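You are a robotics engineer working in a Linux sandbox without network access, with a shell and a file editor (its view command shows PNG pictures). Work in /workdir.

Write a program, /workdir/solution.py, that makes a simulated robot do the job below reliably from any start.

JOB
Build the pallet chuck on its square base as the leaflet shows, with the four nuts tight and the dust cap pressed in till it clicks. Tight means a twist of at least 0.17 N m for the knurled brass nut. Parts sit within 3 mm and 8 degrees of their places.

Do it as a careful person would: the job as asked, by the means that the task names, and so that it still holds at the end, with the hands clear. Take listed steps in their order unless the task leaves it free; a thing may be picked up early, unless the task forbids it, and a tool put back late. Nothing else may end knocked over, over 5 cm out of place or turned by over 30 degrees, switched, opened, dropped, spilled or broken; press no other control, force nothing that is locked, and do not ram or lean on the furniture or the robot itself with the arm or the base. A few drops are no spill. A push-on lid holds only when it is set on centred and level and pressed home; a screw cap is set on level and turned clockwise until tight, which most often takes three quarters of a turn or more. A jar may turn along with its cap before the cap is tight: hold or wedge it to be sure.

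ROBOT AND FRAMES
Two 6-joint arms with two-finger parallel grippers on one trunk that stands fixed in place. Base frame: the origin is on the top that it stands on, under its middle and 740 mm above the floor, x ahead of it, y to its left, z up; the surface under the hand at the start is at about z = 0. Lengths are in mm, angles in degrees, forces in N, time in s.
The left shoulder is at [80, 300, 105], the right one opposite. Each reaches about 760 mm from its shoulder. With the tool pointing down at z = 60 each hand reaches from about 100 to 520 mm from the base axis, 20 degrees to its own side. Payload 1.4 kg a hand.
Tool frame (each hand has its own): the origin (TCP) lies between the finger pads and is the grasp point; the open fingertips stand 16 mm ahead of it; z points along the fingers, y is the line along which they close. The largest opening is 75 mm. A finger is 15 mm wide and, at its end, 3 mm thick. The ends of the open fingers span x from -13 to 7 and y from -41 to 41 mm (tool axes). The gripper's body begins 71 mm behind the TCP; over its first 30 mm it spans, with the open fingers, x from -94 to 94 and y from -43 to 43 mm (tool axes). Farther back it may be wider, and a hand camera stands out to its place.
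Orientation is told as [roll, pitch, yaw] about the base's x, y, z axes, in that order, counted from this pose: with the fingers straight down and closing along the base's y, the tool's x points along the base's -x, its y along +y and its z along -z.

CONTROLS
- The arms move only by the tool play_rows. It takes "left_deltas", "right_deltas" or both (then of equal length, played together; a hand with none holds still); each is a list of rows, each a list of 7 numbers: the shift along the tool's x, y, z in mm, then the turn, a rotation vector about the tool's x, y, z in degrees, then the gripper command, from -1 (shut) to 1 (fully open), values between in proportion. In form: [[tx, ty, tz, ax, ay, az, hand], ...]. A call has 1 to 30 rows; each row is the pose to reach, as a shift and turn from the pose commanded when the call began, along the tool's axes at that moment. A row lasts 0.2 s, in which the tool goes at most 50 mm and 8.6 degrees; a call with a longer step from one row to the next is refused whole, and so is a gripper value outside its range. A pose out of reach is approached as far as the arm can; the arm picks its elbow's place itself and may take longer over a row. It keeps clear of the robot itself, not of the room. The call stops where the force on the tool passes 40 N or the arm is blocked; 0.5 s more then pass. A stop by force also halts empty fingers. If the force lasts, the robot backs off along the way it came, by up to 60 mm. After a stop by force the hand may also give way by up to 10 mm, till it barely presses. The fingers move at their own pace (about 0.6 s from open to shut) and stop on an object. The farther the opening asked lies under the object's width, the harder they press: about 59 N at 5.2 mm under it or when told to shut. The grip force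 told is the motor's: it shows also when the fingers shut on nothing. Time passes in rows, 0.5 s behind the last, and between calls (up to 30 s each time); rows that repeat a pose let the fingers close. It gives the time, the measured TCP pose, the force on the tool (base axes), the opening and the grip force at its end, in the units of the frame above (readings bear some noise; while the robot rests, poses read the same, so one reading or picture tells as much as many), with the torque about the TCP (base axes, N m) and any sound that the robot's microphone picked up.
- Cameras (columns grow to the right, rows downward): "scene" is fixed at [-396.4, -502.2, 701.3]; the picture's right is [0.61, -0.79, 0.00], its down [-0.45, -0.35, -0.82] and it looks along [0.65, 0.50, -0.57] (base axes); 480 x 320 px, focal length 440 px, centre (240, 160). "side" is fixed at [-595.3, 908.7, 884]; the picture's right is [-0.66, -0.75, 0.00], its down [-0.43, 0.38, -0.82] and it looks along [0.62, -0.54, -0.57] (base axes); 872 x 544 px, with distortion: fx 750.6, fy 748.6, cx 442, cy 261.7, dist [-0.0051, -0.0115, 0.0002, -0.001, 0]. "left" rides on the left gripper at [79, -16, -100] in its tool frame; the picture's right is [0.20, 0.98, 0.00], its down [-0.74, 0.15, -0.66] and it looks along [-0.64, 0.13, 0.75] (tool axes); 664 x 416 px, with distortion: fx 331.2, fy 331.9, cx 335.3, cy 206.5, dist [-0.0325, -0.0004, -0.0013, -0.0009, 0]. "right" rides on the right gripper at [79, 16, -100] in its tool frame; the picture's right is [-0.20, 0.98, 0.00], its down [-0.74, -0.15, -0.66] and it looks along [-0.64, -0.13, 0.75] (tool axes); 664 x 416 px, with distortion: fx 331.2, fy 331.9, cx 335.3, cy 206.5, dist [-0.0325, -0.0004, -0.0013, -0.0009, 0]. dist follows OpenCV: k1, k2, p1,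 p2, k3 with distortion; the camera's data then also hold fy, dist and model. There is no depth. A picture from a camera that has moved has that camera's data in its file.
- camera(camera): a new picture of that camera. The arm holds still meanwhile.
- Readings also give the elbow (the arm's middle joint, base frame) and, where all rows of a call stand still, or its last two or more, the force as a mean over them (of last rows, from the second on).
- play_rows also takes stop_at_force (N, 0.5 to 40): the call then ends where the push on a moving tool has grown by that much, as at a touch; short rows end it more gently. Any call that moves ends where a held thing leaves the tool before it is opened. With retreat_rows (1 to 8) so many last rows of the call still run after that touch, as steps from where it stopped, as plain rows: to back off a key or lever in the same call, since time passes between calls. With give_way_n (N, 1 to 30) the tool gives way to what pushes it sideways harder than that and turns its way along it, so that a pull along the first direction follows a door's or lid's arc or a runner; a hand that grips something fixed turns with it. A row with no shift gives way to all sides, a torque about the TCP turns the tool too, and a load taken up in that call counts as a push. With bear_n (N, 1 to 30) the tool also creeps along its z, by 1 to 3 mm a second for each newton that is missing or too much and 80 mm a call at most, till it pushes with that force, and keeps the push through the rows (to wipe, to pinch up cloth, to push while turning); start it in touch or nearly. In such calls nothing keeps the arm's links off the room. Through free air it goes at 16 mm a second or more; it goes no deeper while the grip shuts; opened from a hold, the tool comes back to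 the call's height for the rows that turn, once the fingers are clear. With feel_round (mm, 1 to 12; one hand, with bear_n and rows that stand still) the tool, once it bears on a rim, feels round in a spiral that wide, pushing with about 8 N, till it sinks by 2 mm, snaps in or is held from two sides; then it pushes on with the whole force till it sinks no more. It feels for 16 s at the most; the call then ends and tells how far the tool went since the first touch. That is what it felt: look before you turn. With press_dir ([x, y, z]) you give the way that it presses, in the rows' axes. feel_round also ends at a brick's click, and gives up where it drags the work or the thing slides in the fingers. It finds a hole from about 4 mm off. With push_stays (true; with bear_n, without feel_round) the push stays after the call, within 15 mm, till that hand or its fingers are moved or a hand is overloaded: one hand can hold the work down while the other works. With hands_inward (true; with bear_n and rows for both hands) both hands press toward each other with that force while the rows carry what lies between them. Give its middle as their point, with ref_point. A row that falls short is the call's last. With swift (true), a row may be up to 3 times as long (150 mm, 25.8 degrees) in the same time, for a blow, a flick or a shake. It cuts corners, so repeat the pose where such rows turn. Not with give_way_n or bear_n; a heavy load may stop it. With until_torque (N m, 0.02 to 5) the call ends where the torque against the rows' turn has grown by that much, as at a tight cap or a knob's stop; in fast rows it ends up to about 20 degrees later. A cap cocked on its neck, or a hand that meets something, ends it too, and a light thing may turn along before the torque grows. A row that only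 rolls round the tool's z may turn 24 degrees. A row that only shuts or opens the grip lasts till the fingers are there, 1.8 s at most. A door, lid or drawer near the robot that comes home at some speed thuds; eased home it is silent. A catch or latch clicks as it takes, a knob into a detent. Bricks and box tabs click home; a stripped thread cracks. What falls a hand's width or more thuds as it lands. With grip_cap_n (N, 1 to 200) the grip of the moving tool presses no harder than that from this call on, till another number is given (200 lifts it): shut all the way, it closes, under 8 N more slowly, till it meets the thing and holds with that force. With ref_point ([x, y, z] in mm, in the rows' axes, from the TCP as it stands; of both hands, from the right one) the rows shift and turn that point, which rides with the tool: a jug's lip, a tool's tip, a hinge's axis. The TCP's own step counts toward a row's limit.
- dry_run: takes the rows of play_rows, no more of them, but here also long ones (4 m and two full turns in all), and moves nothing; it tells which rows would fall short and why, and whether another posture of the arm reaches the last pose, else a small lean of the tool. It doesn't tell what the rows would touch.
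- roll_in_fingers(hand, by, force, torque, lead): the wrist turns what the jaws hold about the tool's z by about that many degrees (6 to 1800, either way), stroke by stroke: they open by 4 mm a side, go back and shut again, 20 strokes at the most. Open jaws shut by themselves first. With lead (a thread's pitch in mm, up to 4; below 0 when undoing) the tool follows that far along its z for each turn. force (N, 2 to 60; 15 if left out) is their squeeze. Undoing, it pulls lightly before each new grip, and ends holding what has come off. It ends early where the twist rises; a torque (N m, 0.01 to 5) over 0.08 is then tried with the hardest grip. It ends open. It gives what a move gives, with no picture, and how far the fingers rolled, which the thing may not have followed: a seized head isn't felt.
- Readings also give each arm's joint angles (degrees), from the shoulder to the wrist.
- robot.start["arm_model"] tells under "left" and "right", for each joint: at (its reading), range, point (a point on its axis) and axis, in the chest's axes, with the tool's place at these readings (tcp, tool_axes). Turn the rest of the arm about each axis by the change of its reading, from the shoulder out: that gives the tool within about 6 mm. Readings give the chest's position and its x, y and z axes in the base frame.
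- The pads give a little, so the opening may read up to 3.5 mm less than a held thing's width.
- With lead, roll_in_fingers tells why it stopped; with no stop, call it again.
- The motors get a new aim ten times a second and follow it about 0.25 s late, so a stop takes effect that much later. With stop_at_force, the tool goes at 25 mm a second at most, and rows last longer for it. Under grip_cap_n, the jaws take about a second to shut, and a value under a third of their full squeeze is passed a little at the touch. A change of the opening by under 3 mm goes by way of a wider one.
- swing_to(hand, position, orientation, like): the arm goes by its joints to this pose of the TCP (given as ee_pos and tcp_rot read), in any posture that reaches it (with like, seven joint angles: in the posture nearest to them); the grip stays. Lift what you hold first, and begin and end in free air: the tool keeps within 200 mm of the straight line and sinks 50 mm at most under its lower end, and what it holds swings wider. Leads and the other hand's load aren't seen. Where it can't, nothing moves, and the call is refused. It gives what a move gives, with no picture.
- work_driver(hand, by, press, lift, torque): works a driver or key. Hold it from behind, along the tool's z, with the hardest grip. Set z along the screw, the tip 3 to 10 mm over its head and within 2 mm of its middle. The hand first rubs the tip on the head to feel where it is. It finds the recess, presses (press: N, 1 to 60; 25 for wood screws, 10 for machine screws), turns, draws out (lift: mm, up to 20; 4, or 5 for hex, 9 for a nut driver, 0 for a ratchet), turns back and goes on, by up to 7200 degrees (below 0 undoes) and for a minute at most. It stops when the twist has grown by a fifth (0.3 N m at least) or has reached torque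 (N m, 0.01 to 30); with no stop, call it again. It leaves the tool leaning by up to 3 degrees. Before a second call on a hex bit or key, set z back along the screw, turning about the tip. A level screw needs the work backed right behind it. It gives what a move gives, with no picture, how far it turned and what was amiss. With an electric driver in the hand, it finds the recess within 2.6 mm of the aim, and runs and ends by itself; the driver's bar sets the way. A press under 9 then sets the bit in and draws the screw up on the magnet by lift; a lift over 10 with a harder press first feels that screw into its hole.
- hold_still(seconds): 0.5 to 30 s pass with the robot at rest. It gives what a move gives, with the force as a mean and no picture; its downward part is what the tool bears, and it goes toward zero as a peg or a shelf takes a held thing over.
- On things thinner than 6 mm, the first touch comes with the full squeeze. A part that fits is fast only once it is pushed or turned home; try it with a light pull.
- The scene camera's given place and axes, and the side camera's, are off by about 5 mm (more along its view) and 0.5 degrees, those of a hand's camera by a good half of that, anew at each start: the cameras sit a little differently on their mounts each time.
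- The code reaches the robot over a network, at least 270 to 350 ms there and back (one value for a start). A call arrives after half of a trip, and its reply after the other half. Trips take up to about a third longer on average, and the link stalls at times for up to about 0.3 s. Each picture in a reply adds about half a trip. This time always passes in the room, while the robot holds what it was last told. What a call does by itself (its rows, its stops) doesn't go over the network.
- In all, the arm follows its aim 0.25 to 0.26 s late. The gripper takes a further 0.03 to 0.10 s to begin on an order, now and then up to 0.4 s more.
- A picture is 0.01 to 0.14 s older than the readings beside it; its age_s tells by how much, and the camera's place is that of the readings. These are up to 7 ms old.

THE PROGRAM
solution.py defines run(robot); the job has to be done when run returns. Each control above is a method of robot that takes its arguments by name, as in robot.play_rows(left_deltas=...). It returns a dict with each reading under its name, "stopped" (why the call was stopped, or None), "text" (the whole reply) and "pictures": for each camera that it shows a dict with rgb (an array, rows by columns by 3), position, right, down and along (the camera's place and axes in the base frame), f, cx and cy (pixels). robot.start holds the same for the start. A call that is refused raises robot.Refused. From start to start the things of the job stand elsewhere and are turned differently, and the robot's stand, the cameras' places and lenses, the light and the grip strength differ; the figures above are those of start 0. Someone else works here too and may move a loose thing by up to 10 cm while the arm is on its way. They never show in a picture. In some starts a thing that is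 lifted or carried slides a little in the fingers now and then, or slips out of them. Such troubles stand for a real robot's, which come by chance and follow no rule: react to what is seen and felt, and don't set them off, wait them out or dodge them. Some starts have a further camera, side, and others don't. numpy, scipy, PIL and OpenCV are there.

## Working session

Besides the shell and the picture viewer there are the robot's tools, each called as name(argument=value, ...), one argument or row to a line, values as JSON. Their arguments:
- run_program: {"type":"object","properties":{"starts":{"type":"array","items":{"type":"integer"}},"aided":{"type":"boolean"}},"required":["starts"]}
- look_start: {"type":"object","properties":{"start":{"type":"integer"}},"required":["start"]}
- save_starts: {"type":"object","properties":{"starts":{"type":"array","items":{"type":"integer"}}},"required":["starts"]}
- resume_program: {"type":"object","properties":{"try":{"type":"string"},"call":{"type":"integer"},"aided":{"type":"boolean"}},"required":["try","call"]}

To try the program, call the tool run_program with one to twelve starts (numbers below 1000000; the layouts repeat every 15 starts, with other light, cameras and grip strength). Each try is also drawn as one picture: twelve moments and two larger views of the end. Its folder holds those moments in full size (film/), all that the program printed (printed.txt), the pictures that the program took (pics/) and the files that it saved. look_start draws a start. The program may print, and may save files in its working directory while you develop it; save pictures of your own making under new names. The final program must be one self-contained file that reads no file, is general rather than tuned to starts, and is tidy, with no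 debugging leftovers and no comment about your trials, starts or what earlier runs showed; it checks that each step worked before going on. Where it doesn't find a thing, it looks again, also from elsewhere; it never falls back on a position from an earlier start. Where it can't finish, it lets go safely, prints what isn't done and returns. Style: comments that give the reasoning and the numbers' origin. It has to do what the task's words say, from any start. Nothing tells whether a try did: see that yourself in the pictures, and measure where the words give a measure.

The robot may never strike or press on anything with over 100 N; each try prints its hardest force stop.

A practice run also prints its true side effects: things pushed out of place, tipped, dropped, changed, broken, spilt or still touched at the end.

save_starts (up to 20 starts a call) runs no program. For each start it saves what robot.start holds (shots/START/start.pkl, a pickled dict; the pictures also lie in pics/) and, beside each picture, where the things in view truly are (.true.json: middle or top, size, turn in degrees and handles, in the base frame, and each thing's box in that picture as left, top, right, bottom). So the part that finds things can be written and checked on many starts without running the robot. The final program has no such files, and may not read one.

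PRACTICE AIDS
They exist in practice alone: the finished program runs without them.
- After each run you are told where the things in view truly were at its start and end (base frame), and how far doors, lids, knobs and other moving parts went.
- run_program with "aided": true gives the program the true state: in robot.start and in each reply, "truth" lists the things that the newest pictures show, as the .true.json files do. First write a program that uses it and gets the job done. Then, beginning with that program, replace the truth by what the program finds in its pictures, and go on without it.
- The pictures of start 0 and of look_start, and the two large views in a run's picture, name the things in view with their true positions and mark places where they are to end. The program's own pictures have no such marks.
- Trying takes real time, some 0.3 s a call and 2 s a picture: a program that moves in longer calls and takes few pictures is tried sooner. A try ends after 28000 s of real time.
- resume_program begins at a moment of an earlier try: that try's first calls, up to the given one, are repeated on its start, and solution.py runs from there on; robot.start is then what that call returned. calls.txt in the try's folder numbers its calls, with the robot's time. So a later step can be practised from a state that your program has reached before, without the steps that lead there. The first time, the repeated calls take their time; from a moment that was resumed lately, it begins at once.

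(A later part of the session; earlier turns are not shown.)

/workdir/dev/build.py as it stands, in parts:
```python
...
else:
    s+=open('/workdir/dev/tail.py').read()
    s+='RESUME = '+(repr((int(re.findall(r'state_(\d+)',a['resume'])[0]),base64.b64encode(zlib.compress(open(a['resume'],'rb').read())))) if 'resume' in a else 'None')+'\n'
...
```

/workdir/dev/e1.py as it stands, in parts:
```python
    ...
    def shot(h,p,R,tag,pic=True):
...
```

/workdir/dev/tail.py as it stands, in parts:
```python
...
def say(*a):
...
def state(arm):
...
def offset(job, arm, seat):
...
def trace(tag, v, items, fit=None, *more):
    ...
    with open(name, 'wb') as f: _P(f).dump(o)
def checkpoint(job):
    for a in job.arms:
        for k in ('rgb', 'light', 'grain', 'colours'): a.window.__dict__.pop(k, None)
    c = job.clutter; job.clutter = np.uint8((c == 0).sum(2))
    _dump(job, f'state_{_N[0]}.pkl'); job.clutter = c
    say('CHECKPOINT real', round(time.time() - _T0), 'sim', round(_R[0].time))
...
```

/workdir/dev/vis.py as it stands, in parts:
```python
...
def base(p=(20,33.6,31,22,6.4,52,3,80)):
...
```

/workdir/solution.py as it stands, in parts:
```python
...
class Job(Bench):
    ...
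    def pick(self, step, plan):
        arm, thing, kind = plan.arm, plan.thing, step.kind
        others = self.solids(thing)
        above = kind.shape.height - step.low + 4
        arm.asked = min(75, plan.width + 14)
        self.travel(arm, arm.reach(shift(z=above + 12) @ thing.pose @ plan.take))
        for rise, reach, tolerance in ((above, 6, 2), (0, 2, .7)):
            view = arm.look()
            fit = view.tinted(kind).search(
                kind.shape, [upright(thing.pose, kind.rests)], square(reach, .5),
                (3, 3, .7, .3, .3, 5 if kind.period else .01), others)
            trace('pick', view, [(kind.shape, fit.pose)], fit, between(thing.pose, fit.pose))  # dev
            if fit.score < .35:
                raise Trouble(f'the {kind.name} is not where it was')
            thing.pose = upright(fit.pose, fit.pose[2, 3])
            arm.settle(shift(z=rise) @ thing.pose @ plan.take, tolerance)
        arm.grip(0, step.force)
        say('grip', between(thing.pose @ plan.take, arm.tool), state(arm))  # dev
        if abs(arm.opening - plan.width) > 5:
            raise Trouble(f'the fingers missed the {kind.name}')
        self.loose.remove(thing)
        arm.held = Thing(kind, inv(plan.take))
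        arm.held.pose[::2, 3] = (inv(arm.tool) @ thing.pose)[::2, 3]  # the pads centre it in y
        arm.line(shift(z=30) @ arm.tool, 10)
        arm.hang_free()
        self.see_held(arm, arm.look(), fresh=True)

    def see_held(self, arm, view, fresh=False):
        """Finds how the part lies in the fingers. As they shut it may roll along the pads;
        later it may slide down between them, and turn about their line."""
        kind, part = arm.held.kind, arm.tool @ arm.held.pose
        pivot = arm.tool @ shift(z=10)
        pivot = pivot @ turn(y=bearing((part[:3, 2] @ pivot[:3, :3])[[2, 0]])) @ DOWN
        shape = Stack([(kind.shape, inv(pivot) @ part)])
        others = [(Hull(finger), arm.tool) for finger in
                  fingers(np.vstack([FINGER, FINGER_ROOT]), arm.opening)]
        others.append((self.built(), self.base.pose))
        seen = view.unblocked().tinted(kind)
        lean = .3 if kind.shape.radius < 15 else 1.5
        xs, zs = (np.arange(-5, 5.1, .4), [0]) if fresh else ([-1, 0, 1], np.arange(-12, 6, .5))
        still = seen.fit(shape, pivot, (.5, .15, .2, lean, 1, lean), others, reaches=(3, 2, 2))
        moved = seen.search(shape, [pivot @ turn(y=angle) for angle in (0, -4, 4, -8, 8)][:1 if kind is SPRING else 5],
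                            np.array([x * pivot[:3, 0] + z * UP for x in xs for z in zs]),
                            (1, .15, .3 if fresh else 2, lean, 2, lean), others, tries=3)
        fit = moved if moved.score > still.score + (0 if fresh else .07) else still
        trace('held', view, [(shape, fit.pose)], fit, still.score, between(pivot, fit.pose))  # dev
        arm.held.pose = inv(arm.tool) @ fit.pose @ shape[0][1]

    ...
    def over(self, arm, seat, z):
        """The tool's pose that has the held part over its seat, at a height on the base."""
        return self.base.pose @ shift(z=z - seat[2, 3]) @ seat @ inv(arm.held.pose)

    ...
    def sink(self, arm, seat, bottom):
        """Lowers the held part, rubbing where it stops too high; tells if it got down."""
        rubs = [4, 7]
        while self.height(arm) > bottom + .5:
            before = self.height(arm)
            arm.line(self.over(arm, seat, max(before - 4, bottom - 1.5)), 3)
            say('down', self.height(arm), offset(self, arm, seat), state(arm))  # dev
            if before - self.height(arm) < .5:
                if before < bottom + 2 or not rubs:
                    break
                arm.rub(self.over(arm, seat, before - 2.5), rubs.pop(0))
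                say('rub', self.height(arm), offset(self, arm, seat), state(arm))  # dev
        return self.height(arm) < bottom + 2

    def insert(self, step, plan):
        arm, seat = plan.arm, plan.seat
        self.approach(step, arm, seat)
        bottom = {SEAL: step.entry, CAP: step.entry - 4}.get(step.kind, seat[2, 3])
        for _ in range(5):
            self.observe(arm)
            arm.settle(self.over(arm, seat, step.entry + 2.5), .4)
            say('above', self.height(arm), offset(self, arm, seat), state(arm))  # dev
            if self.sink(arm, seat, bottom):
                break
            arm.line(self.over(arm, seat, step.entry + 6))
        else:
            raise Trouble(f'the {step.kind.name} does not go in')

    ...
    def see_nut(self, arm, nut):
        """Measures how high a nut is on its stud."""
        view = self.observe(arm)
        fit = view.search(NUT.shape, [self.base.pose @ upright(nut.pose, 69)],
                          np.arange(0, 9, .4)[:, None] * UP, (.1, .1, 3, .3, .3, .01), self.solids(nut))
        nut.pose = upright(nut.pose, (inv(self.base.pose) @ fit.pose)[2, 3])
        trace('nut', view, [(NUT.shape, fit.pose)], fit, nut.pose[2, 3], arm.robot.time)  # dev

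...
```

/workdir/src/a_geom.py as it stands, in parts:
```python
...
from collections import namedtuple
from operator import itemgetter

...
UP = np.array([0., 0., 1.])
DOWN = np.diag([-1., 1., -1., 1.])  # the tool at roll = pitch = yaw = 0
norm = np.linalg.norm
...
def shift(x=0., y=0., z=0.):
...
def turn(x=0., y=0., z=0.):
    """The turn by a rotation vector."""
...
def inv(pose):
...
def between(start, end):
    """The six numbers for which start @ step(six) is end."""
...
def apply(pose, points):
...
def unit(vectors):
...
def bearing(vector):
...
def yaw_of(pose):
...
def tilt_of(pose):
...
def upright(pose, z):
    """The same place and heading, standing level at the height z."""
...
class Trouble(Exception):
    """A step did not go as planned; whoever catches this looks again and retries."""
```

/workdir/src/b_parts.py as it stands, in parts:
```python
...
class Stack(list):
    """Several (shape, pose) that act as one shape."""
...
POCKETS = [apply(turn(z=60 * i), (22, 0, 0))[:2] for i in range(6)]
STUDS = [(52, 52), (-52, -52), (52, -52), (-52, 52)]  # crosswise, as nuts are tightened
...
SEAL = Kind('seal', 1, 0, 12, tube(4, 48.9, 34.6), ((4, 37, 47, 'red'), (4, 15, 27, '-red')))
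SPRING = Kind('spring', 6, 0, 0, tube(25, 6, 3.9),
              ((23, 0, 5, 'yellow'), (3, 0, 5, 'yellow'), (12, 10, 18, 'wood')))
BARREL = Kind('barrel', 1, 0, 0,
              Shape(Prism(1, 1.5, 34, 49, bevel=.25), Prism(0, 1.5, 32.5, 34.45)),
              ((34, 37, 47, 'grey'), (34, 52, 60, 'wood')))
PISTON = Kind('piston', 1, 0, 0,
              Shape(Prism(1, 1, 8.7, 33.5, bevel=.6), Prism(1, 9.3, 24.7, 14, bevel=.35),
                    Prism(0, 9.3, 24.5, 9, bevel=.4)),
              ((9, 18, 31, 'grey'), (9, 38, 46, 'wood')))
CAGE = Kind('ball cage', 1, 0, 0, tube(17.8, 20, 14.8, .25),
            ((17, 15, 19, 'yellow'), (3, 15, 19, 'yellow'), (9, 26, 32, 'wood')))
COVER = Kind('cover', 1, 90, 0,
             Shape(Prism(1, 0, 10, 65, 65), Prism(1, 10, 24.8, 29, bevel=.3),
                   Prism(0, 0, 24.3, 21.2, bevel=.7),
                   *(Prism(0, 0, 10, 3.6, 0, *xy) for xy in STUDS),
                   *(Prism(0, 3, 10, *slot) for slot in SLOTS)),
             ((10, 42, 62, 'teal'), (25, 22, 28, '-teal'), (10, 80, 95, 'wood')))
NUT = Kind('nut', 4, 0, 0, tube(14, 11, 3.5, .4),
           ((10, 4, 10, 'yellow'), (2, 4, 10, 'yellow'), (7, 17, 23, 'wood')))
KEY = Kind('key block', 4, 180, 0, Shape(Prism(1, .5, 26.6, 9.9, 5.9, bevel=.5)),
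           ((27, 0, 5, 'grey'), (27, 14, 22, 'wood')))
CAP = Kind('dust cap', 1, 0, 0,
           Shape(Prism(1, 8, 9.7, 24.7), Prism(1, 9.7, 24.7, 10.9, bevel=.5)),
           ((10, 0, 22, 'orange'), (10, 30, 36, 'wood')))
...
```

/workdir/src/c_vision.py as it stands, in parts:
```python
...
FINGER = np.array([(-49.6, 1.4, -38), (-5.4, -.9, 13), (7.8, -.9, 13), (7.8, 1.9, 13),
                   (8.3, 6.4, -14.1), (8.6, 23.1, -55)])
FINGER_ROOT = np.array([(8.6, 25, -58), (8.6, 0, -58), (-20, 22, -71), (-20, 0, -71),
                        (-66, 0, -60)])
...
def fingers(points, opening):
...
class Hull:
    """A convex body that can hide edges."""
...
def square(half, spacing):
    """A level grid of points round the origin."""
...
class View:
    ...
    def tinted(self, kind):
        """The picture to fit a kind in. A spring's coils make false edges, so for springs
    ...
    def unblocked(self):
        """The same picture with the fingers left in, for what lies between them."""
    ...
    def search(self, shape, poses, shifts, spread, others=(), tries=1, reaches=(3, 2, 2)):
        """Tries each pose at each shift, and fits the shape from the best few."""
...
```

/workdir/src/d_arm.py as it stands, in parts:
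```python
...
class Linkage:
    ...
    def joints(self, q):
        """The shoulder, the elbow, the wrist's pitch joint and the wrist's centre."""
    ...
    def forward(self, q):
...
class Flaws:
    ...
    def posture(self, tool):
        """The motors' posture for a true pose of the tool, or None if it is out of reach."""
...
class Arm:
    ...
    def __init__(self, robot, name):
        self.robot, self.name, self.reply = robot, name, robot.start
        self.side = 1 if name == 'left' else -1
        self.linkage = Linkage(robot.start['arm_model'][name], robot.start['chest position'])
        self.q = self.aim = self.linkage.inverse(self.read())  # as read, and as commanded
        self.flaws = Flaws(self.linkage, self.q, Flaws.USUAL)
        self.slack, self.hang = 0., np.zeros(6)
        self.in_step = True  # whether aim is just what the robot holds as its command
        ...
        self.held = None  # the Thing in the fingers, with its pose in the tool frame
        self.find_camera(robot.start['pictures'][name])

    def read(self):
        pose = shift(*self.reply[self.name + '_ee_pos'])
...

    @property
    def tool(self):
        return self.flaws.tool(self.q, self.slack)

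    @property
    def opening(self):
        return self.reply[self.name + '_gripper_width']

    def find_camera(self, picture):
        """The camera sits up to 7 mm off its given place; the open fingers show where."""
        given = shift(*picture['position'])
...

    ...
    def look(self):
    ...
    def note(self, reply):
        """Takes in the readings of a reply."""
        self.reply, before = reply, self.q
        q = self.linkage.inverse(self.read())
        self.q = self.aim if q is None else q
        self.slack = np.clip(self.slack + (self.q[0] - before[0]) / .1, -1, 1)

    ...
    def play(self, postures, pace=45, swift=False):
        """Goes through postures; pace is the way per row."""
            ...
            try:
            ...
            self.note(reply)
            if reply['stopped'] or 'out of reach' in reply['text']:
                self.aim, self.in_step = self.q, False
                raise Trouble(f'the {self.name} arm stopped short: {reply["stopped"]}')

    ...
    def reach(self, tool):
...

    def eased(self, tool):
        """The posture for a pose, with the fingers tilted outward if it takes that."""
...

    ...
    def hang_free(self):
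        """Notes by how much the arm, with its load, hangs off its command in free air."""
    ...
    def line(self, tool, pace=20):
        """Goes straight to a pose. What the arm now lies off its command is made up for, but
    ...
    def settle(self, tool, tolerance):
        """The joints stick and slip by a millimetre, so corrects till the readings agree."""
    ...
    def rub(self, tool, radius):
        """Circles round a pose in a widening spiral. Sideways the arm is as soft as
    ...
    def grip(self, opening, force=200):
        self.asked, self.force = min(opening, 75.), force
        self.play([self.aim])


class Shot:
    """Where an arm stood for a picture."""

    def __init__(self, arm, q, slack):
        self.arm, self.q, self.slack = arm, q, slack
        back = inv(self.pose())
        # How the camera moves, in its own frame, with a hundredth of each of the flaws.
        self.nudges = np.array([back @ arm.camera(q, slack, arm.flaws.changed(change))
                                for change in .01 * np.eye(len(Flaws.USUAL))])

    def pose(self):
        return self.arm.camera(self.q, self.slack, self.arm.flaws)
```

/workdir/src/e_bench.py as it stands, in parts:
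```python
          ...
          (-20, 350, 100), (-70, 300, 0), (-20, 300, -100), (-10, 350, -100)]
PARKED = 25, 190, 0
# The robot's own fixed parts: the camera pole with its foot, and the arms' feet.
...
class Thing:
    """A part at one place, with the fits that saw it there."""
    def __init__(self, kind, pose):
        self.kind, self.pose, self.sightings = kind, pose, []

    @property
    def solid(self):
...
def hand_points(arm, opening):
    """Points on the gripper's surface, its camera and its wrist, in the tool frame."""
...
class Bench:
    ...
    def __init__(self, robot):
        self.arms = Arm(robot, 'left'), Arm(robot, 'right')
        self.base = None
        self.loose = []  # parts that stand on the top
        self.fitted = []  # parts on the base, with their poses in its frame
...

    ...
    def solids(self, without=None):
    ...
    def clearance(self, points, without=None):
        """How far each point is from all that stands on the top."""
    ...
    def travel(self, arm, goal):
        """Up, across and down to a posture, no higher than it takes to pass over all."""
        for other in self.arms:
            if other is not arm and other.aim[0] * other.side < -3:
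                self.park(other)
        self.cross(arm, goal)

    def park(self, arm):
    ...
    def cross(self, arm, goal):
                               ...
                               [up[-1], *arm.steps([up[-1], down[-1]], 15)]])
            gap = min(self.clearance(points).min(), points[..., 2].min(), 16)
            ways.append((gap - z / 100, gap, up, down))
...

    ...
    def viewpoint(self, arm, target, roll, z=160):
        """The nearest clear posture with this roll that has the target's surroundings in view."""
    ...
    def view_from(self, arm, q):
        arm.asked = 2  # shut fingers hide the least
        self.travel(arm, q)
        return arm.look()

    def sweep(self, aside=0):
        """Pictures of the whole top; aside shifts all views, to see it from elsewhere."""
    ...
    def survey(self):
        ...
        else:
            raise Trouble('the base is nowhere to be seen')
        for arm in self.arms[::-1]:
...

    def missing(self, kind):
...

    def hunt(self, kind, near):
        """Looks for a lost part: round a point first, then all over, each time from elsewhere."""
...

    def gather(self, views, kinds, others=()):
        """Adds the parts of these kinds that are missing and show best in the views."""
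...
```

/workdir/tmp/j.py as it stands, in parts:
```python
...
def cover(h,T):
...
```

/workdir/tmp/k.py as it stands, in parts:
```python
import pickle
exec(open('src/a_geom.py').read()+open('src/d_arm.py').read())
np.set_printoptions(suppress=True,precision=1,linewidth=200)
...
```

```bash
cd /workdir; cp -r src tmp/src_014; cat > src/f_job.py <<'E'
# -------------------------------------------------------------------------------- planning

TIP = shift(7, 0, 16.5)  # the fingertips' corner on the camera's side, in the tool frame

# A step of the leaflet. seats: the parts' poses on the base. entry: the height at which a
# part first meets what guides it. The fingers close on `width`, `rim` beside the part's axis
# and with their tips `low` above its underside, and they squeeze with `force`.
Step = namedtuple('Step', 'kind seats entry width rim low force')
NUTS = Step(NUT, [shift(*xy, 76) for xy in STUDS], 81, 22, 0, 2, 30)
CAPPING = Step(CAP, [shift(z=77)], 85, 22, 0, 11, 40)
STEPS = (
    Step(SEAL, [shift(z=22)], 32, 14.3, 41.7, 0, 30),
    Step(SPRING, [shift(*xy, 21.7) for xy in POCKETS], 32, 12, 0, 13, 30),
    Step(BARREL, [shift(z=26)], 32, 15, 41, 21, 200),
    Step(PISTON, [shift(z=47.3)], 60, 28, 0, 11, 200),
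    Step(CAGE, [shift(z=57)], 72, 40, 0, 4, 40),
    Step(COVER, [shift(z=60.2)], 81, 58, 0, 11, 200),
    NUTS,
    Step(KEY, [turn(z=90 * i) @ shift(45, 0, 64.3) for i in range(4)], 70.3, 12, 0, 11, 40),
    CAPPING)

# take: the tool's pose in the thing's frame. seat: where that frame is to go, on the base.
Plan = namedtuple('Plan', 'cost arm thing take width seat')


class Planner(Bench):
    """Chooses the arm, the hold and the way."""

    def __init__(self, robot):
        super().__init__(robot)
        self.shunned = []  # (arm, posture) in which the present part has given trouble

    @staticmethod
    def holds(step):
        """The ways to hold a part: (tool's pose in the part's frame, width, cost). The far
        half of the top is in reach only with the fingers tilted outward."""
        for tilt in (0, 8, 16, 24, 32, 38):
            for yaw in (0, 90) if step.kind is KEY else (0,):
                for rim in {step.rim, -step.rim}:
                    yield (turn(z=yaw) @ shift(tilt / 12 - 7.5, rim, step.low) @ turn(y=-tilt)
                           @ DOWN @ inv(TIP), 20 if yaw else step.width, (tilt / 12) ** 2)

    def strain(self, arm, tool, rise, body, without):
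        """What speaks against a pose of the tool that is come to from `rise` above."""
        low = arm.flaws.posture(tool)
        high = None if low is None else arm.flaws.posture(shift(z=rise) @ tool)
        if high is None:
            return math.inf
        margin = min(arm.linkage.margin(low), arm.linkage.margin(high), 95 + low[0] * arm.side)
        points = apply(tool, body)
        gaps = self.clearance(points, without)
        far = body[:, 2] < -15  # away from the fingertips, the top itself is in the way too
        gaps[far] = np.minimum(gaps, points[:, 2])[far] - 5
        return (max(0, 8 - margin) ** 2 / 4 + max(0, 4 - gaps.min()) ** 2 / 2
                + (max(0, 20 - arm.elbow_room(low)) / 10) ** 2 + (low[5] / 90) ** 2
                + (norm(tool[:2, 3] - arm.linkage.foot[:2]) / 450) ** 2
                + sum(8 * math.exp(-(norm(low - q) / 25) ** 2)
                      for other, q in self.shunned if other is arm))

    def plan(self, step, things, seats, rise):
        """The easiest way for one arm to bring one of the things to one of the seats."""
        period = step.kind.period or 15
        turns = [turn(z=yaw) for yaw in range(0, 360, period)]
        # The cover is square, but its ring may be gripped at any heading.
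        headings = [turn(z=yaw) for yaw in range(0, 1 if step.kind is KEY else period, 15)]
        plans = []
        for arm, heading, (hold, width, cost) in product(self.arms, headings, self.holds(step)):
            hold = heading @ hold
            wide, narrow = (hand_points(arm, width + spare) for spare in (14, 3))
            take, thing, same = min(
                ((self.strain(arm, thing.pose @ same @ hold, 30, wide, thing), thing, same)
                 for thing in things for same in turns), key=first)
            if take < math.inf:
                put, seat = min(
                    ((self.strain(arm, self.base.pose @ seat @ alike @ hold, rise, narrow, thing),
                      seat @ alike) for seat in seats for alike in turns), key=first)
                plans.append(Plan(cost + take + put, arm, thing, same @ hold, width,
                                  seat @ inv(same)))
        return min(plans, key=first, default=Plan(math.inf, *[None] * 5))

    def free_spots(self, kind, ideal, without=None):
        """A few bare places near a point that have room for a part, as poses on the base."""
        points = square(240, 12).reshape(-1, 3) + ideal * [1, 1, 0]
        cells = (points - self.CORNER).T[:2] / self.CELL
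        room = np.minimum(self.clearance(points + 5 * UP, without), self.CELL * map_coordinates(
            distance_transform_edt(self.bare), cells, order=1)) - kind.shape.radius
        costs = norm((points - ideal)[:, :2], axis=1) - 6 * np.minimum(room, 30)
        costs[room < 5], spots = math.inf, []
        while len(spots) < 6 and costs.min() < math.inf:
            spots.append(points[costs.argmin()])
            costs[norm(points - spots[-1], axis=1) < 60] = math.inf
        return [inv(self.base.pose) @ shift(*spot) for spot in spots]

    def route(self, step, things, seats, detour):
        """The plan for the next carry, and whether it ends on the base. A part that no one
        hold brings there with ease is first set down between the arms."""
        # The finger inside the seal meets the boss, so the seal is let go from there.
        seats = [upright(seat, step.entry) if step.kind is SEAL else seat for seat in seats]
        rise = self.passing(step) - seats[0][2, 3]
        direct = self.plan(step, things, seats, rise)
        routes = [(direct.cost, direct, True)]
        if direct.cost > 16 and detour:
            for spot in self.free_spots(step.kind, np.array([240, 0, 0])):
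                there = self.plan(step, things, [spot], 30)
                onward = self.plan(step, [Thing(step.kind, self.base.pose @ spot)], seats, rise)
                routes.append((there.cost + onward.cost + 8, there, False))
        cost, plan, final = min(routes, key=first)
        if cost > 150:
            raise Trouble(f'no arm can get at the {step.kind.name}')
        say('PLAN', step.kind.name, cost, direct.cost, final, plan.arm.name, plan.thing.pose[:2, 3], 180 - tilt_of(plan.take), plan.width)  # dev
        return plan, final

    @staticmethod
    def passing(step):
        """The height at which a part arrives over its seat; rings stay above the studs."""
        return 91 if step.rim else step.entry + 12

    def stroke(self, nut):
        """The longest clockwise stroke round a nut: the arm, and its tool's poses on the nut."""
        strokes = []
        for arm, (hold, _, cost) in product(self.arms, self.holds(NUTS)):
            body, pose = hand_points(arm, 36), self.base.pose @ upright(nut.pose, 70)
            ahead, takes = bearing(pose[:3, 3] - arm.linkage.foot) - yaw_of(pose), []
            for yaw in range(120, -121, -12):
                take = turn(z=ahead + yaw) @ hold
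                takes = takes + [take] if self.strain(arm, pose @ take, 26, body, nut) < 8 else []
                strokes.append((cost - len(takes), arm, takes))
        _, arm, takes = min(strokes, key=first)
        if len(takes) < 3:
            raise Trouble('no arm has room to turn the nut')
        return arm, takes
E
cat > src/g_job.py <<'E'
# -------------------------------------------------------------------------------- handling

class Handler(Planner):
    """Picks parts and puts them down, watching them and the base all the while."""

    def pick(self, step, plan):
        arm, thing, kind = plan.arm, plan.thing, step.kind
        others = self.solids(thing)
        above = kind.shape.height - step.low + 4
        arm.asked, arm.force = min(75, plan.width + 14), 200
        self.travel(arm, arm.reach(shift(z=above + 12) @ thing.pose @ plan.take))
        for rise, shifts, tolerance in ((above, square(13, .6), 2), (0, square(2, .5), .7)):
            view = arm.look()
            fit = view.tinted(kind).search(kind.shape, [upright(thing.pose, thing.rests)], shifts,
                                           (3, 3, .7, .3, .3, 5 if kind.period else .01), others)
            trace('pick', view, [(kind.shape, fit.pose)], fit, between(thing.pose, fit.pose))  # dev
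            if fit.score < .35:
                self.forget(thing)
                raise Trouble(f'the {kind.name} is not where it was')
            thing.pose = upright(fit.pose, fit.pose[2, 3])
            arm.settle(shift(z=rise) @ thing.pose @ plan.take, tolerance)
        arm.grip(0, step.force)
        say('grip', between(thing.pose @ plan.take, arm.tool), state(arm))  # dev
        self.forget(thing)
        if not -4 < arm.opening - plan.width < 3:  # the pads give by up to 3.5 mm
            raise Trouble(f'the fingers missed the {kind.name}')
        arm.held = Thing(kind, inv(plan.take))
        arm.held.pose[::2, 3] = (inv(arm.tool) @ thing.pose)[::2, 3]  # the pads centre it in y
        arm.lift(30)
        arm.hang_free()
        self.see_held(arm, arm.look(), fresh=True)

    def see_held(self, arm, view, fresh=False):
        """Finds how the part lies in the fingers. As they shut it may roll along the pads;
        later it may slide down between them, and turn about their line."""
        kind, part = arm.held.kind, arm.tool @ arm.held.pose
        if arm.opening < 5:
            raise Trouble(f'the {kind.name} has slipped out of the fingers')
        pivot = arm.tool @ shift(z=10)
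        pivot = pivot @ turn(y=bearing((part[:3, 2] @ pivot[:3, :3])[[2, 0]])) @ DOWN
        shape = Stack([(kind.shape, inv(pivot) @ part)])
        others = [(Hull(finger), arm.tool) for finger in
                  fingers(np.vstack([FINGER, FINGER_ROOT]), arm.opening)]
        others.append((self.built(), self.base.pose))
        seen = view.unblocked().tinted(kind)
        lean = .3 if kind.shape.radius < 15 else 1.5
        xs, zs = (np.arange(-5, 5.1, .4), [0]) if fresh else ([-1, 0, 1], np.arange(-12, 6, .5))
        angles = (0,) if kind is SPRING else (0, -4, 4, -8, 8)  # too little shows of a spring
        still = seen.fit(shape, pivot, (.5, .15, .2, lean, 1, lean), others, reaches=(3, 2, 2))
        moved = seen.search(shape, [pivot @ turn(y=angle) for angle in angles],
                            np.array([x * pivot[:3, 0] + z * UP for x in xs for z in zs]),
                            (1, .15, .3 if fresh else 2, lean, 2, lean), others, tries=3)
        fit = moved if moved.score > still.score + (0 if fresh else .07) else still
        trace('held', view, [(shape, fit.pose)], fit, still.score, between(pivot, fit.pose))  # dev
        arm.held.pose = inv(arm.tool) @ fit.pose @ shape[0][1]

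    def see_base(self, arm, view):
        """Measures the base anew, as this camera sees it; tells if it is still about there."""
        others = [(arm.held.kind.shape, arm.tool @ arm.held.pose)] if arm.held else []
        built = self.built()
        for shifts in (square(4, .5), square(16, .8)):
            fit = view.search(built, [upright(self.base.pose, 0)], shifts,
                              (3, 3, 2, .3, .3, 2), others)
            trace('base', view, [(built, fit.pose)] + others, fit, between(self.base.pose, fit.pose))  # dev
            if fit.shown < .15:
                return True  # the held part hides it, so there is nothing to learn
            if fit.score > .42:
                self.base.pose = fit.pose
                return True
        return False

    def find_base(self, arm):
        """Looks for the base, with all that is on it, as far as it may have been moved."""
        built, old = self.built(), upright(self.base.pose, 0)
        for roll in (0, -70, 70):
            view = self.view_from(arm, self.viewpoint(arm, old[:3, 3] + 40 * UP, roll, 180))
            fit = view.search(built, [old @ turn(z=yaw) for yaw in range(-48, 49, 8)],
                              square(120, 2.5), (5, 5, 2, .3, .3, 5), tries=4, reaches=(6, 4, 3, 2))
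            trace('refind', view, [(built, fit.pose)], fit, between(self.base.pose, fit.pose))  # dev
            if fit.score > .45 and fit.shown > .3:
                self.base.pose = fit.pose
                return

    def observe(self, arm):
        view = arm.look()
        if arm.held:
            self.see_held(arm, view)
        if not self.see_base(arm, view):
            self.find_base(arm)
            raise Trouble('the base is not where it was')
        return view

    def over(self, arm, seat, z):
        """The tool's pose that has the held part over its seat, at a height on the base."""
        return self.base.pose @ shift(z=z - seat[2, 3]) @ seat @ inv(arm.held.pose)

    def height(self, arm):
        return (inv(self.base.pose) @ arm.tool @ arm.held.pose)[2, 3]

    def approach(self, step, arm, seat):
        if step.kind is COVER:  # held over the base, the cover hides all of it
            self.travel(arm, arm.eased(self.over(arm, seat, 105) @ shift(0, 110 * arm.side, 0)))
            self.observe(arm)
        self.travel(arm, arm.reach(self.over(arm, seat, self.passing(step))) + arm.hang)
        self.observe(arm)
        if step.rim:
            arm.settle(self.over(arm, seat, self.passing(step) - 3), 2)
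            arm.settle(self.over(arm, seat, 52), 1)
        arm.settle(self.over(arm, seat, step.entry + 6), 1)

    def sink(self, arm, seat, bottom):
        """Lowers the held part, rubbing where it stops too high; tells if it got down."""
        rubs = [4, 7]
        for _ in range(25):
            before = self.height(arm)
            if before < bottom + .5:
                break
            arm.line(self.over(arm, seat, max(before - 4, bottom - 1.5)), 3)
            say('down', self.height(arm), offset(self, arm, seat), state(arm))  # dev
            if before - self.height(arm) < .5:
                if before < bottom + 2 or not rubs:
                    break
                arm.rub(self.over(arm, seat, before - 2.5), rubs.pop(0))
                say('rub', self.height(arm), offset(self, arm, seat), state(arm))  # dev
        return self.height(arm) < bottom + 2.5

    def insert(self, step, arm, seat):
        self.approach(step, arm, seat)
        # The cap's catch holds it up halfway, till it is pressed.
        bottom = step.entry - 4.5 if step.kind is CAP else seat[2, 3]
        for _ in range(4):
            self.observe(arm)
            arm.settle(self.over(arm, seat, step.entry + 2.5), .4)
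            say('above', self.height(arm), offset(self, arm, seat), state(arm))  # dev
            if self.sink(arm, seat, bottom):
                return
            arm.line(self.over(arm, seat, step.entry + 6))
        raise Trouble(f'the {step.kind.name} does not go in')

    def set_down(self, arm, spot):
        """Stands the held part on the top."""
        self.travel(arm, arm.reach(self.over(arm, spot, 20)) + arm.hang)
        self.see_held(arm, arm.look())
        arm.settle(self.over(arm, spot, 5), 2)
        for _ in range(6):  # till it stands
            before = self.height(arm)
            arm.line(self.over(arm, spot, before - 3.5), 3)
            say('down', self.height(arm), state(arm))  # dev
            if before - self.height(arm) < .7:
                break
        pose = arm.tool @ arm.held.pose
        thing = Thing(arm.held.kind, upright(pose, 0))
        arm.let_go()
        self.loose.append(thing)
        self.last_seen = None

    def set_aside(self, arm):
        """Puts a part that could not be fitted on the nearest free place, for a new hold."""
        body, hold = hand_points(arm, arm.opening + 6), inv(arm.held.pose)
        ideal = (arm.tool[:3, 3] + arm.linkage.foot + [260, 0, 0]) / 2
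        spots = [spot @ turn(z=yaw) for spot in self.free_spots(arm.held.kind, ideal)
                 for yaw in range(0, 360, 15)]
        if not spots:
            raise Trouble(f'there is no room to put the {arm.held.kind.name} down')
        self.set_down(arm, min(spots, key=lambda spot: self.strain(
            arm, self.base.pose @ spot @ hold, 30, body, None)))


# ------------------------------------------------------------------------------------- job

class Job(Handler):
    """Goes through the leaflet, checks each step, and starts it afresh after any trouble."""
    TRIES, TROUBLES = 9, 45  # for one action, and in all: past these it is a lost cause
    SEATED = 70.55  # a nut's height on the cover
    TIGHT = .27  # N m beyond the friction: the .17 asked for and the reading's scatter

    def __init__(self, robot):
        super().__init__(robot)
        self.troubles = 0
        self.friction = {arm: [] for arm in self.arms}  # twists read on nuts that turn freely

    def persist(self, action, *arguments):
        self.shunned = []
        for tries in range(self.TRIES):
            try:
                if tries:
                    self.recover()
                else: checkpoint(self)  # dev
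                return action(*arguments)
            except Trouble as trouble:
                say('TROUBLE', trouble, self.active.q)  # dev
                self.troubles += 1
                if tries + 1 == self.TRIES or self.troubles > self.TROUBLES:
                    raise
                print(f'Trying again: {trouble}.')
                self.shunned.append((self.active, self.active.q))

    def recover(self):
        """Leaves the working hand empty and in free air."""
        arm = self.active
        if arm.held:
            self.last_seen = arm.tool[:3, 3] * [1, 1, 0]
            arm.grip(0, arm.force)  # empty fingers now shut all the way
        if arm.held and arm.opening > 5:
            arm.lift(25)
            self.set_aside(arm)
        else:
            arm.let_go()

    def free_seats(self, step):
        return [seat for seat in step.seats if not any(
            thing.kind is step.kind and thing.gap(seat) < 5 for thing in self.fitted)]

    def confirm(self, kind, seat, view, least):
        """Counts a part as fitted if the view shows it in its seat."""
        thing = Thing(kind, seat)
        self.fitted.append(thing)
        if self.see_base(view.shot.arm, view):
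            pose = self.base.pose @ seat
            fit = view.tinted(kind).search(kind.shape, [pose], np.outer([-1, 0, 1, 2, 3], UP),
                                           (.4, .4, 1.5, 2, 2, 2), self.solids(thing))
            off = between(pose, fit.pose)
            trace('done', view, [(kind.shape, fit.pose)], fit, off)  # dev
            if fit.score > least and fit.shown > .25 and norm(off[:2]) < 3 and norm(off[3:5]) < 8:
                self.last_seen = None
                return True
        self.fitted.remove(thing)
        return False

    def look_round(self, step):
        """Looks for a lost part round the place where it was last seen. It may have fallen
        right into its seat."""
        near = self.last_seen
        arm = min(self.arms, key=lambda arm: norm(near - arm.linkage.foot))
        views = [self.view_from(arm, self.viewpoint(arm, near, roll)) for roll in (-70, 0, 70)]
        self.last_seen = None
        self.gather(views, [step.kind], self.solids())
        if self.base.gap(shift(*near)) < 120:
            for view, seat in product(views, self.free_seats(step)):
                if self.missing(step.kind) and self.confirm(step.kind, seat, view, .5):
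                    break

    def fit_part(self, step):
        """Brings one part of a step to its seat."""
        seats = self.free_seats(step)
        if self.last_seen is not None:
            self.look_round(step)
            if len(self.free_seats(step)) < len(seats):
                return
        for detour in (True, False):
            plan, final = self.route(step, self.find(step.kind), seats, detour)
            self.pick(step, plan)
            if final:
                break
            self.set_down(plan.arm, plan.seat)
        self.insert(step, plan.arm, plan.seat)
        self.last_seen = self.base.pose[:3, 3]
        plan.arm.let_go()
        if not self.confirm(step.kind, upright(plan.seat, seats[0][2, 3]), plan.arm.look(), .4):
            raise Trouble(f'the {step.kind.name} does not show in its place')

    def see_nut(self, arm, nut):
        """Measures how high a nut is on its stud."""
        view = self.observe(arm)
        fit = view.search(NUT.shape, [self.base.pose @ upright(nut.pose, self.SEATED)],
                          np.outer(np.arange(-1.6, 8, .4), UP), (.1, .1, 3, .3, .3, .01),
                          self.solids(nut))
        trace('nut', view, [(NUT.shape, fit.pose)], fit, (inv(self.base.pose) @ fit.pose)[2, 3], arm.robot.time)  # dev
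        if fit.score < .35:
            raise Trouble('the nut does not show on its stud')
        nut.pose = upright(nut.pose, (inv(self.base.pose) @ fit.pose)[2, 3])

    def feels_tight(self, arm, nut, take):
        """Twists a nut in small steps with the hardest grip. The wrist gives way by a degree
        for each .18 N m, so no step can overdo it."""
        arm.grip(0)
        for angle in (3, 6, 9, 12):
            arm.play([arm.reach(self.base.pose @ nut.pose @ turn(z=-angle) @ take) + arm.hang])
            say('twist', angle, np.array(arm.reply[arm.name + '_moment']) * 100, (arm.q - arm.aim)[5], state(arm))  # dev
            if nut.pose[2, 3] > self.SEATED + 2:
                self.friction[arm].append(arm.twist)
            elif arm.twist > self.TIGHT + np.median(self.friction[arm] or .1):
                return True
        return False

    def screw(self, nut, tight):
        """Turns a nut down stroke by stroke, till it is tight or else just off the cover."""
        arm, takes = self.stroke(nut)
        say('STROKE', arm.name, len(takes), 180 - tilt_of(takes[0]))  # dev
        arm.asked, arm.force = 36, 200
        self.travel(arm, arm.reach(shift(z=20) @ self.base.pose @ nut.pose @ takes[0]))
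        self.see_nut(arm, nut)
        arm.settle(self.base.pose @ nut.pose @ takes[0], 1.2)
        lead = (len(takes) - 1) * 12 / 360  # of a stroke; the thread's pitch is 1 mm
        for count in range(int(9 / lead)):
            left = nut.pose[2, 3] - self.SEATED
            if not tight and left < lead + .1:
                break
            if (left < .6 or left > 2 and not count) and self.feels_tight(arm, nut, takes[0]):
                break
            # A light grip slips before the nut is tight, so these strokes can be swift.
            there, back = ([arm.reach(shift(z=-press) @ self.base.pose @ nut.pose @ take)
                            for take in takes[:-1:2] + takes[-1:]] for press in (2, 0))
            arm.asked, arm.force = 0, 20
            arm.play([arm.aim] + there[1:], swift=True)
            say('stroke', np.array(arm.reply[arm.name + '_moment']) * 100, state(arm), arm.robot.time)  # dev
            arm.asked, arm.force = 36, 200
            arm.play([arm.aim] + back[-2::-1], swift=True)
            nut.pose = shift(z=-lead) @ nut.pose
            if count % 3 == 2 or left < 1.3:
                self.see_nut(arm, nut)
        else:
            raise Trouble('the nut does not get tight')
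        arm.let_go()

    def tighten_nuts(self):
        """Crosswise, twice round. The first nut is left loose at first: tightened alone it
        would lever the cover up over the barrel's rim."""
        nuts = [thing for xy in STUDS for thing in self.fitted
                if thing.kind is NUT and thing.gap(shift(*xy)) < 5]
        for count, nut in enumerate(nuts * 2):
            self.persist(self.screw, nut, count > 0)

    def press_cap(self):
        """Presses the cap down by its knob, ever harder, till the catch is heard."""
        cap, options = self.fitted[-1], []
        for arm, (hold, width, cost), yaw in product(self.arms, self.holds(CAPPING),
                                                     range(0, 360, 15)):
            take = turn(z=yaw) @ shift(z=2) @ hold
            options.append((cost + self.strain(arm, self.base.pose @ cap.pose @ take, 20,
                                               hand_points(arm, width + 14), cap), arm, take))
        _, arm, take = min(options, key=first)
        arm.asked, arm.force = CAPPING.width + 14, 200
        self.travel(arm, arm.reach(shift(z=20) @ self.base.pose @ cap.pose @ take))
        self.observe(arm)
        tool = self.base.pose @ cap.pose @ take
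        arm.settle(tool, 1)
        arm.grip(0)
        # The arm presses with about 1 N for each mm; at 40 N it would stop by itself.
        for depth in range(6, 61, 3):
            arm.play([arm.reach(shift(z=-depth) @ tool)], 3)
            say('press', depth, between(tool, arm.tool), state(arm))  # dev
            if arm.clicked or arm.push > 35:
                break
        arm.let_go()
        if not arm.clicked:
            raise Trouble('the dust cap does not click')

    def build(self):
        """Does the job, and returns what is left undone."""
        undone = [f'{step.kind.name} not fitted' for step in STEPS]
        try:
            self.persist(self.survey)
            for step in STEPS:
                for arm in self.arms:
                    arm.clicked = False
                for _ in step.seats:
                    self.persist(self.fit_part, step)
                if step is NUTS:
                    undone[0] = 'nuts not tight'
                    self.tighten_nuts()
                if step is CAPPING and not any(arm.clicked for arm in self.arms):
                    undone[0] = 'dust cap not pressed home'
                    self.persist(self.press_cap)
                undone.pop(0)
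        except Trouble as trouble:
            print(f'Giving up: {trouble}.')
        return undone

    def stand_clear(self):
        """Puts down what a hand still holds, and takes both hands away from the work."""
        if self.active.held or self.active.asked == 0:
            self.recover()
        for arm in self.arms:
            self.park(arm)


def run(robot):
    job = Job(robot)
    undone = job.build()
    try:
        job.troubles = 0
        job.persist(job.stand_clear)
    except Trouble as trouble:
        undone.append(f'hands not clear ({trouble})')
    print('Not done: ' + ', '.join(undone) + '.' if undone else 'The chuck is built.')
E
python - <<'E'
import re
def sub(f,a,b,n=1):
    s=open(f).read(); assert s.count(a)>=1,(f,a); open(f,'w').write(s.replace(a,b) if n==0 else s.replace(a,b,n))
sub('src/a_geom.py','from operator import','from itertools import product\nfrom operator import')
f='src/d_arm.py'
sub(f,"""        self.find_camera(robot.start""","""        self.clicked = False  # whether a click was heard during its moves
        self.find_camera(robot.start""")
sub(f,"""    def find_camera(self""","""    @property
    def push(self):
        return self.reply[self.name + '_wrist_force'][2]

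    @property
    def twist(self):
        \"\"\"The torque against a clockwise turn, in N m.\"\"\"
        return self.reply[self.name + '_moment'][2]

    def find_camera(self""")
sub(f,"""        self.reply, before = reply, self.q
""","""        self.reply, before = reply, self.q
        self.clicked |= 'click' in reply['text']
""")
sub(f,"""            if reply['stopped'] or 'out of reach' in reply['text']:
                self.aim, self.in_step = self.q, False
                raise Trouble(f'the {self.name} arm stopped short: {reply["stopped"]}')""",
"""            if reply['stopped'] or 'out of reach' in reply['text']:
                self.aim, self.in_step = self.q, False
                raise Trouble(f'the {self.name} arm stopped: {reply["stopped"] or "out of reach"}')""")
sub(f,"""    def eased(self, tool):""","""    def elbow_room(self, q):
        \"\"\"How much nearer the gripper's body and its camera can come to the upper arm. The
        robot refuses to bring their middles within about 140 and 73 mm of it.\"\"\"
        shoulder, elbow = self.linkage.joints(q)[:2]
        points = apply(self.linkage.forward(q), [(-44, 0, -90), self.mount[:3, 3]]) - shoulder
        along = unit(elbow - shoulder)
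        return min(norm(points - np.outer(np.maximum(points @ along, 0), along), axis=1)
                   - [140, 73])

    def eased(self, tool):""")
sub(f,"""        self.play([self.aim])
""","""        self.play([self.aim])

    def lift(self, rise):
        \"\"\"Slowly straight up, as far of the way as is in reach.\"\"\"
        for share in (1, .7, .4):
            tool = shift(z=rise * share) @ self.tool
            if self.flaws.posture(tool) is not None:
                return self.line(tool, 9)

    def let_go(self):
        \"\"\"Takes the strain off first, or the arm would spring aside as the fingers open.\"\"\"
        self.hang = np.zeros(6)
        if self.asked == 0:
            self.play([self.q], 8)
            self.held = None
            self.grip(self.opening + 5)
        self.lift(25)
""")
f='src/e_bench.py'
sub(f,"PARKED = 25, 190, 0","PARKED = 35, 190, 0")
sub(f,"""        self.kind, self.pose, self.sightings = kind, pose, []
""","""        self.kind, self.pose, self.sightings = kind, pose, []
        self.rests = pose[2, 3]  # its true height; the pose takes on the cameras' errors
""")
sub(f,"""        self.base = None
""","""        self.active = self.arms[0]  # the one that is at work
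        self.base = None
        self.last_seen = None  # where a part got out of sight
""")
sub(f,"""        for other in self.arms:
            if other is not arm and other.aim[0] * other.side < -3:
                self.park(other)
        self.cross(arm, goal)""","""        if goal is None:
            raise Trouble(f'the {arm.name} arm does not reach that far')
        if arm is not self.active:
            self.park(self.active)
        self.active = arm
        self.cross(arm, goal)""")
sub(f,"points[..., 2].min(), 16)","points[..., 2].min() - 24, 16)")
sub(f,"""            gap = min(self.clearance(points)""","""            # Loose parts are up to 34 high, and may have been moved unseen.
            gap = min(self.clearance(points)""")
sub(f,"""        arm.asked = 2  # shut fingers hide the least
""","""        arm.asked = 0 if arm.held else 2  # shut fingers hide the least
""")
s=open(f).read();a=s.index('    def hunt(');b=s.index('    def gather(')
open(f,'w').write(s[:a]+'''    def forget(self, thing):
        self.loose.remove(thing)
        self.last_seen = thing.pose[:3, 3]

    def find(self, kind):
        """The loose parts of a kind. If none is known, looks all over, each time from elsewhere."""
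        for aside in (None, 8, -8, 20):
            if aside:
                self.gather(self.sweep(aside), [kind], self.solids())
            things = [thing for thing in self.loose if thing.kind is kind]
            if things:
                return things
        raise Hopeless(f'a {kind.name} is nowhere to be seen')

'''+s[b:])
sub(f,"raise Trouble('the base is nowhere","raise Hopeless('the base is nowhere")
open('src/a_geom.py','a').write('''class Hopeless(Trouble):
    """Trouble that another try would not cure."""
''')
sub('src/g_job.py',"""                if tries + 1 == self.TRIES or self.troubles > self.TROUBLES:""","""                if (tries + 1 == self.TRIES or self.troubles > self.TROUBLES
                        or isinstance(trouble, Hopeless)):""")
sub('dev/tail.py',"def checkpoint(job):\n","def checkpoint(job):\n    if job.clutter is None: return\n")
E
tail -12 src/a_geom.py
```

```text
def upright(pose, z):
    """The same place and heading, standing level at the height z."""
    return shift(*pose[:2, 3], z) @ turn(z=yaw_of(pose))


class Trouble(Exception):
    """A step did not go as planned; whoever catches this looks again and retries."""


class Hopeless(Trouble):
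    """Trouble that another try would not cure."""
```

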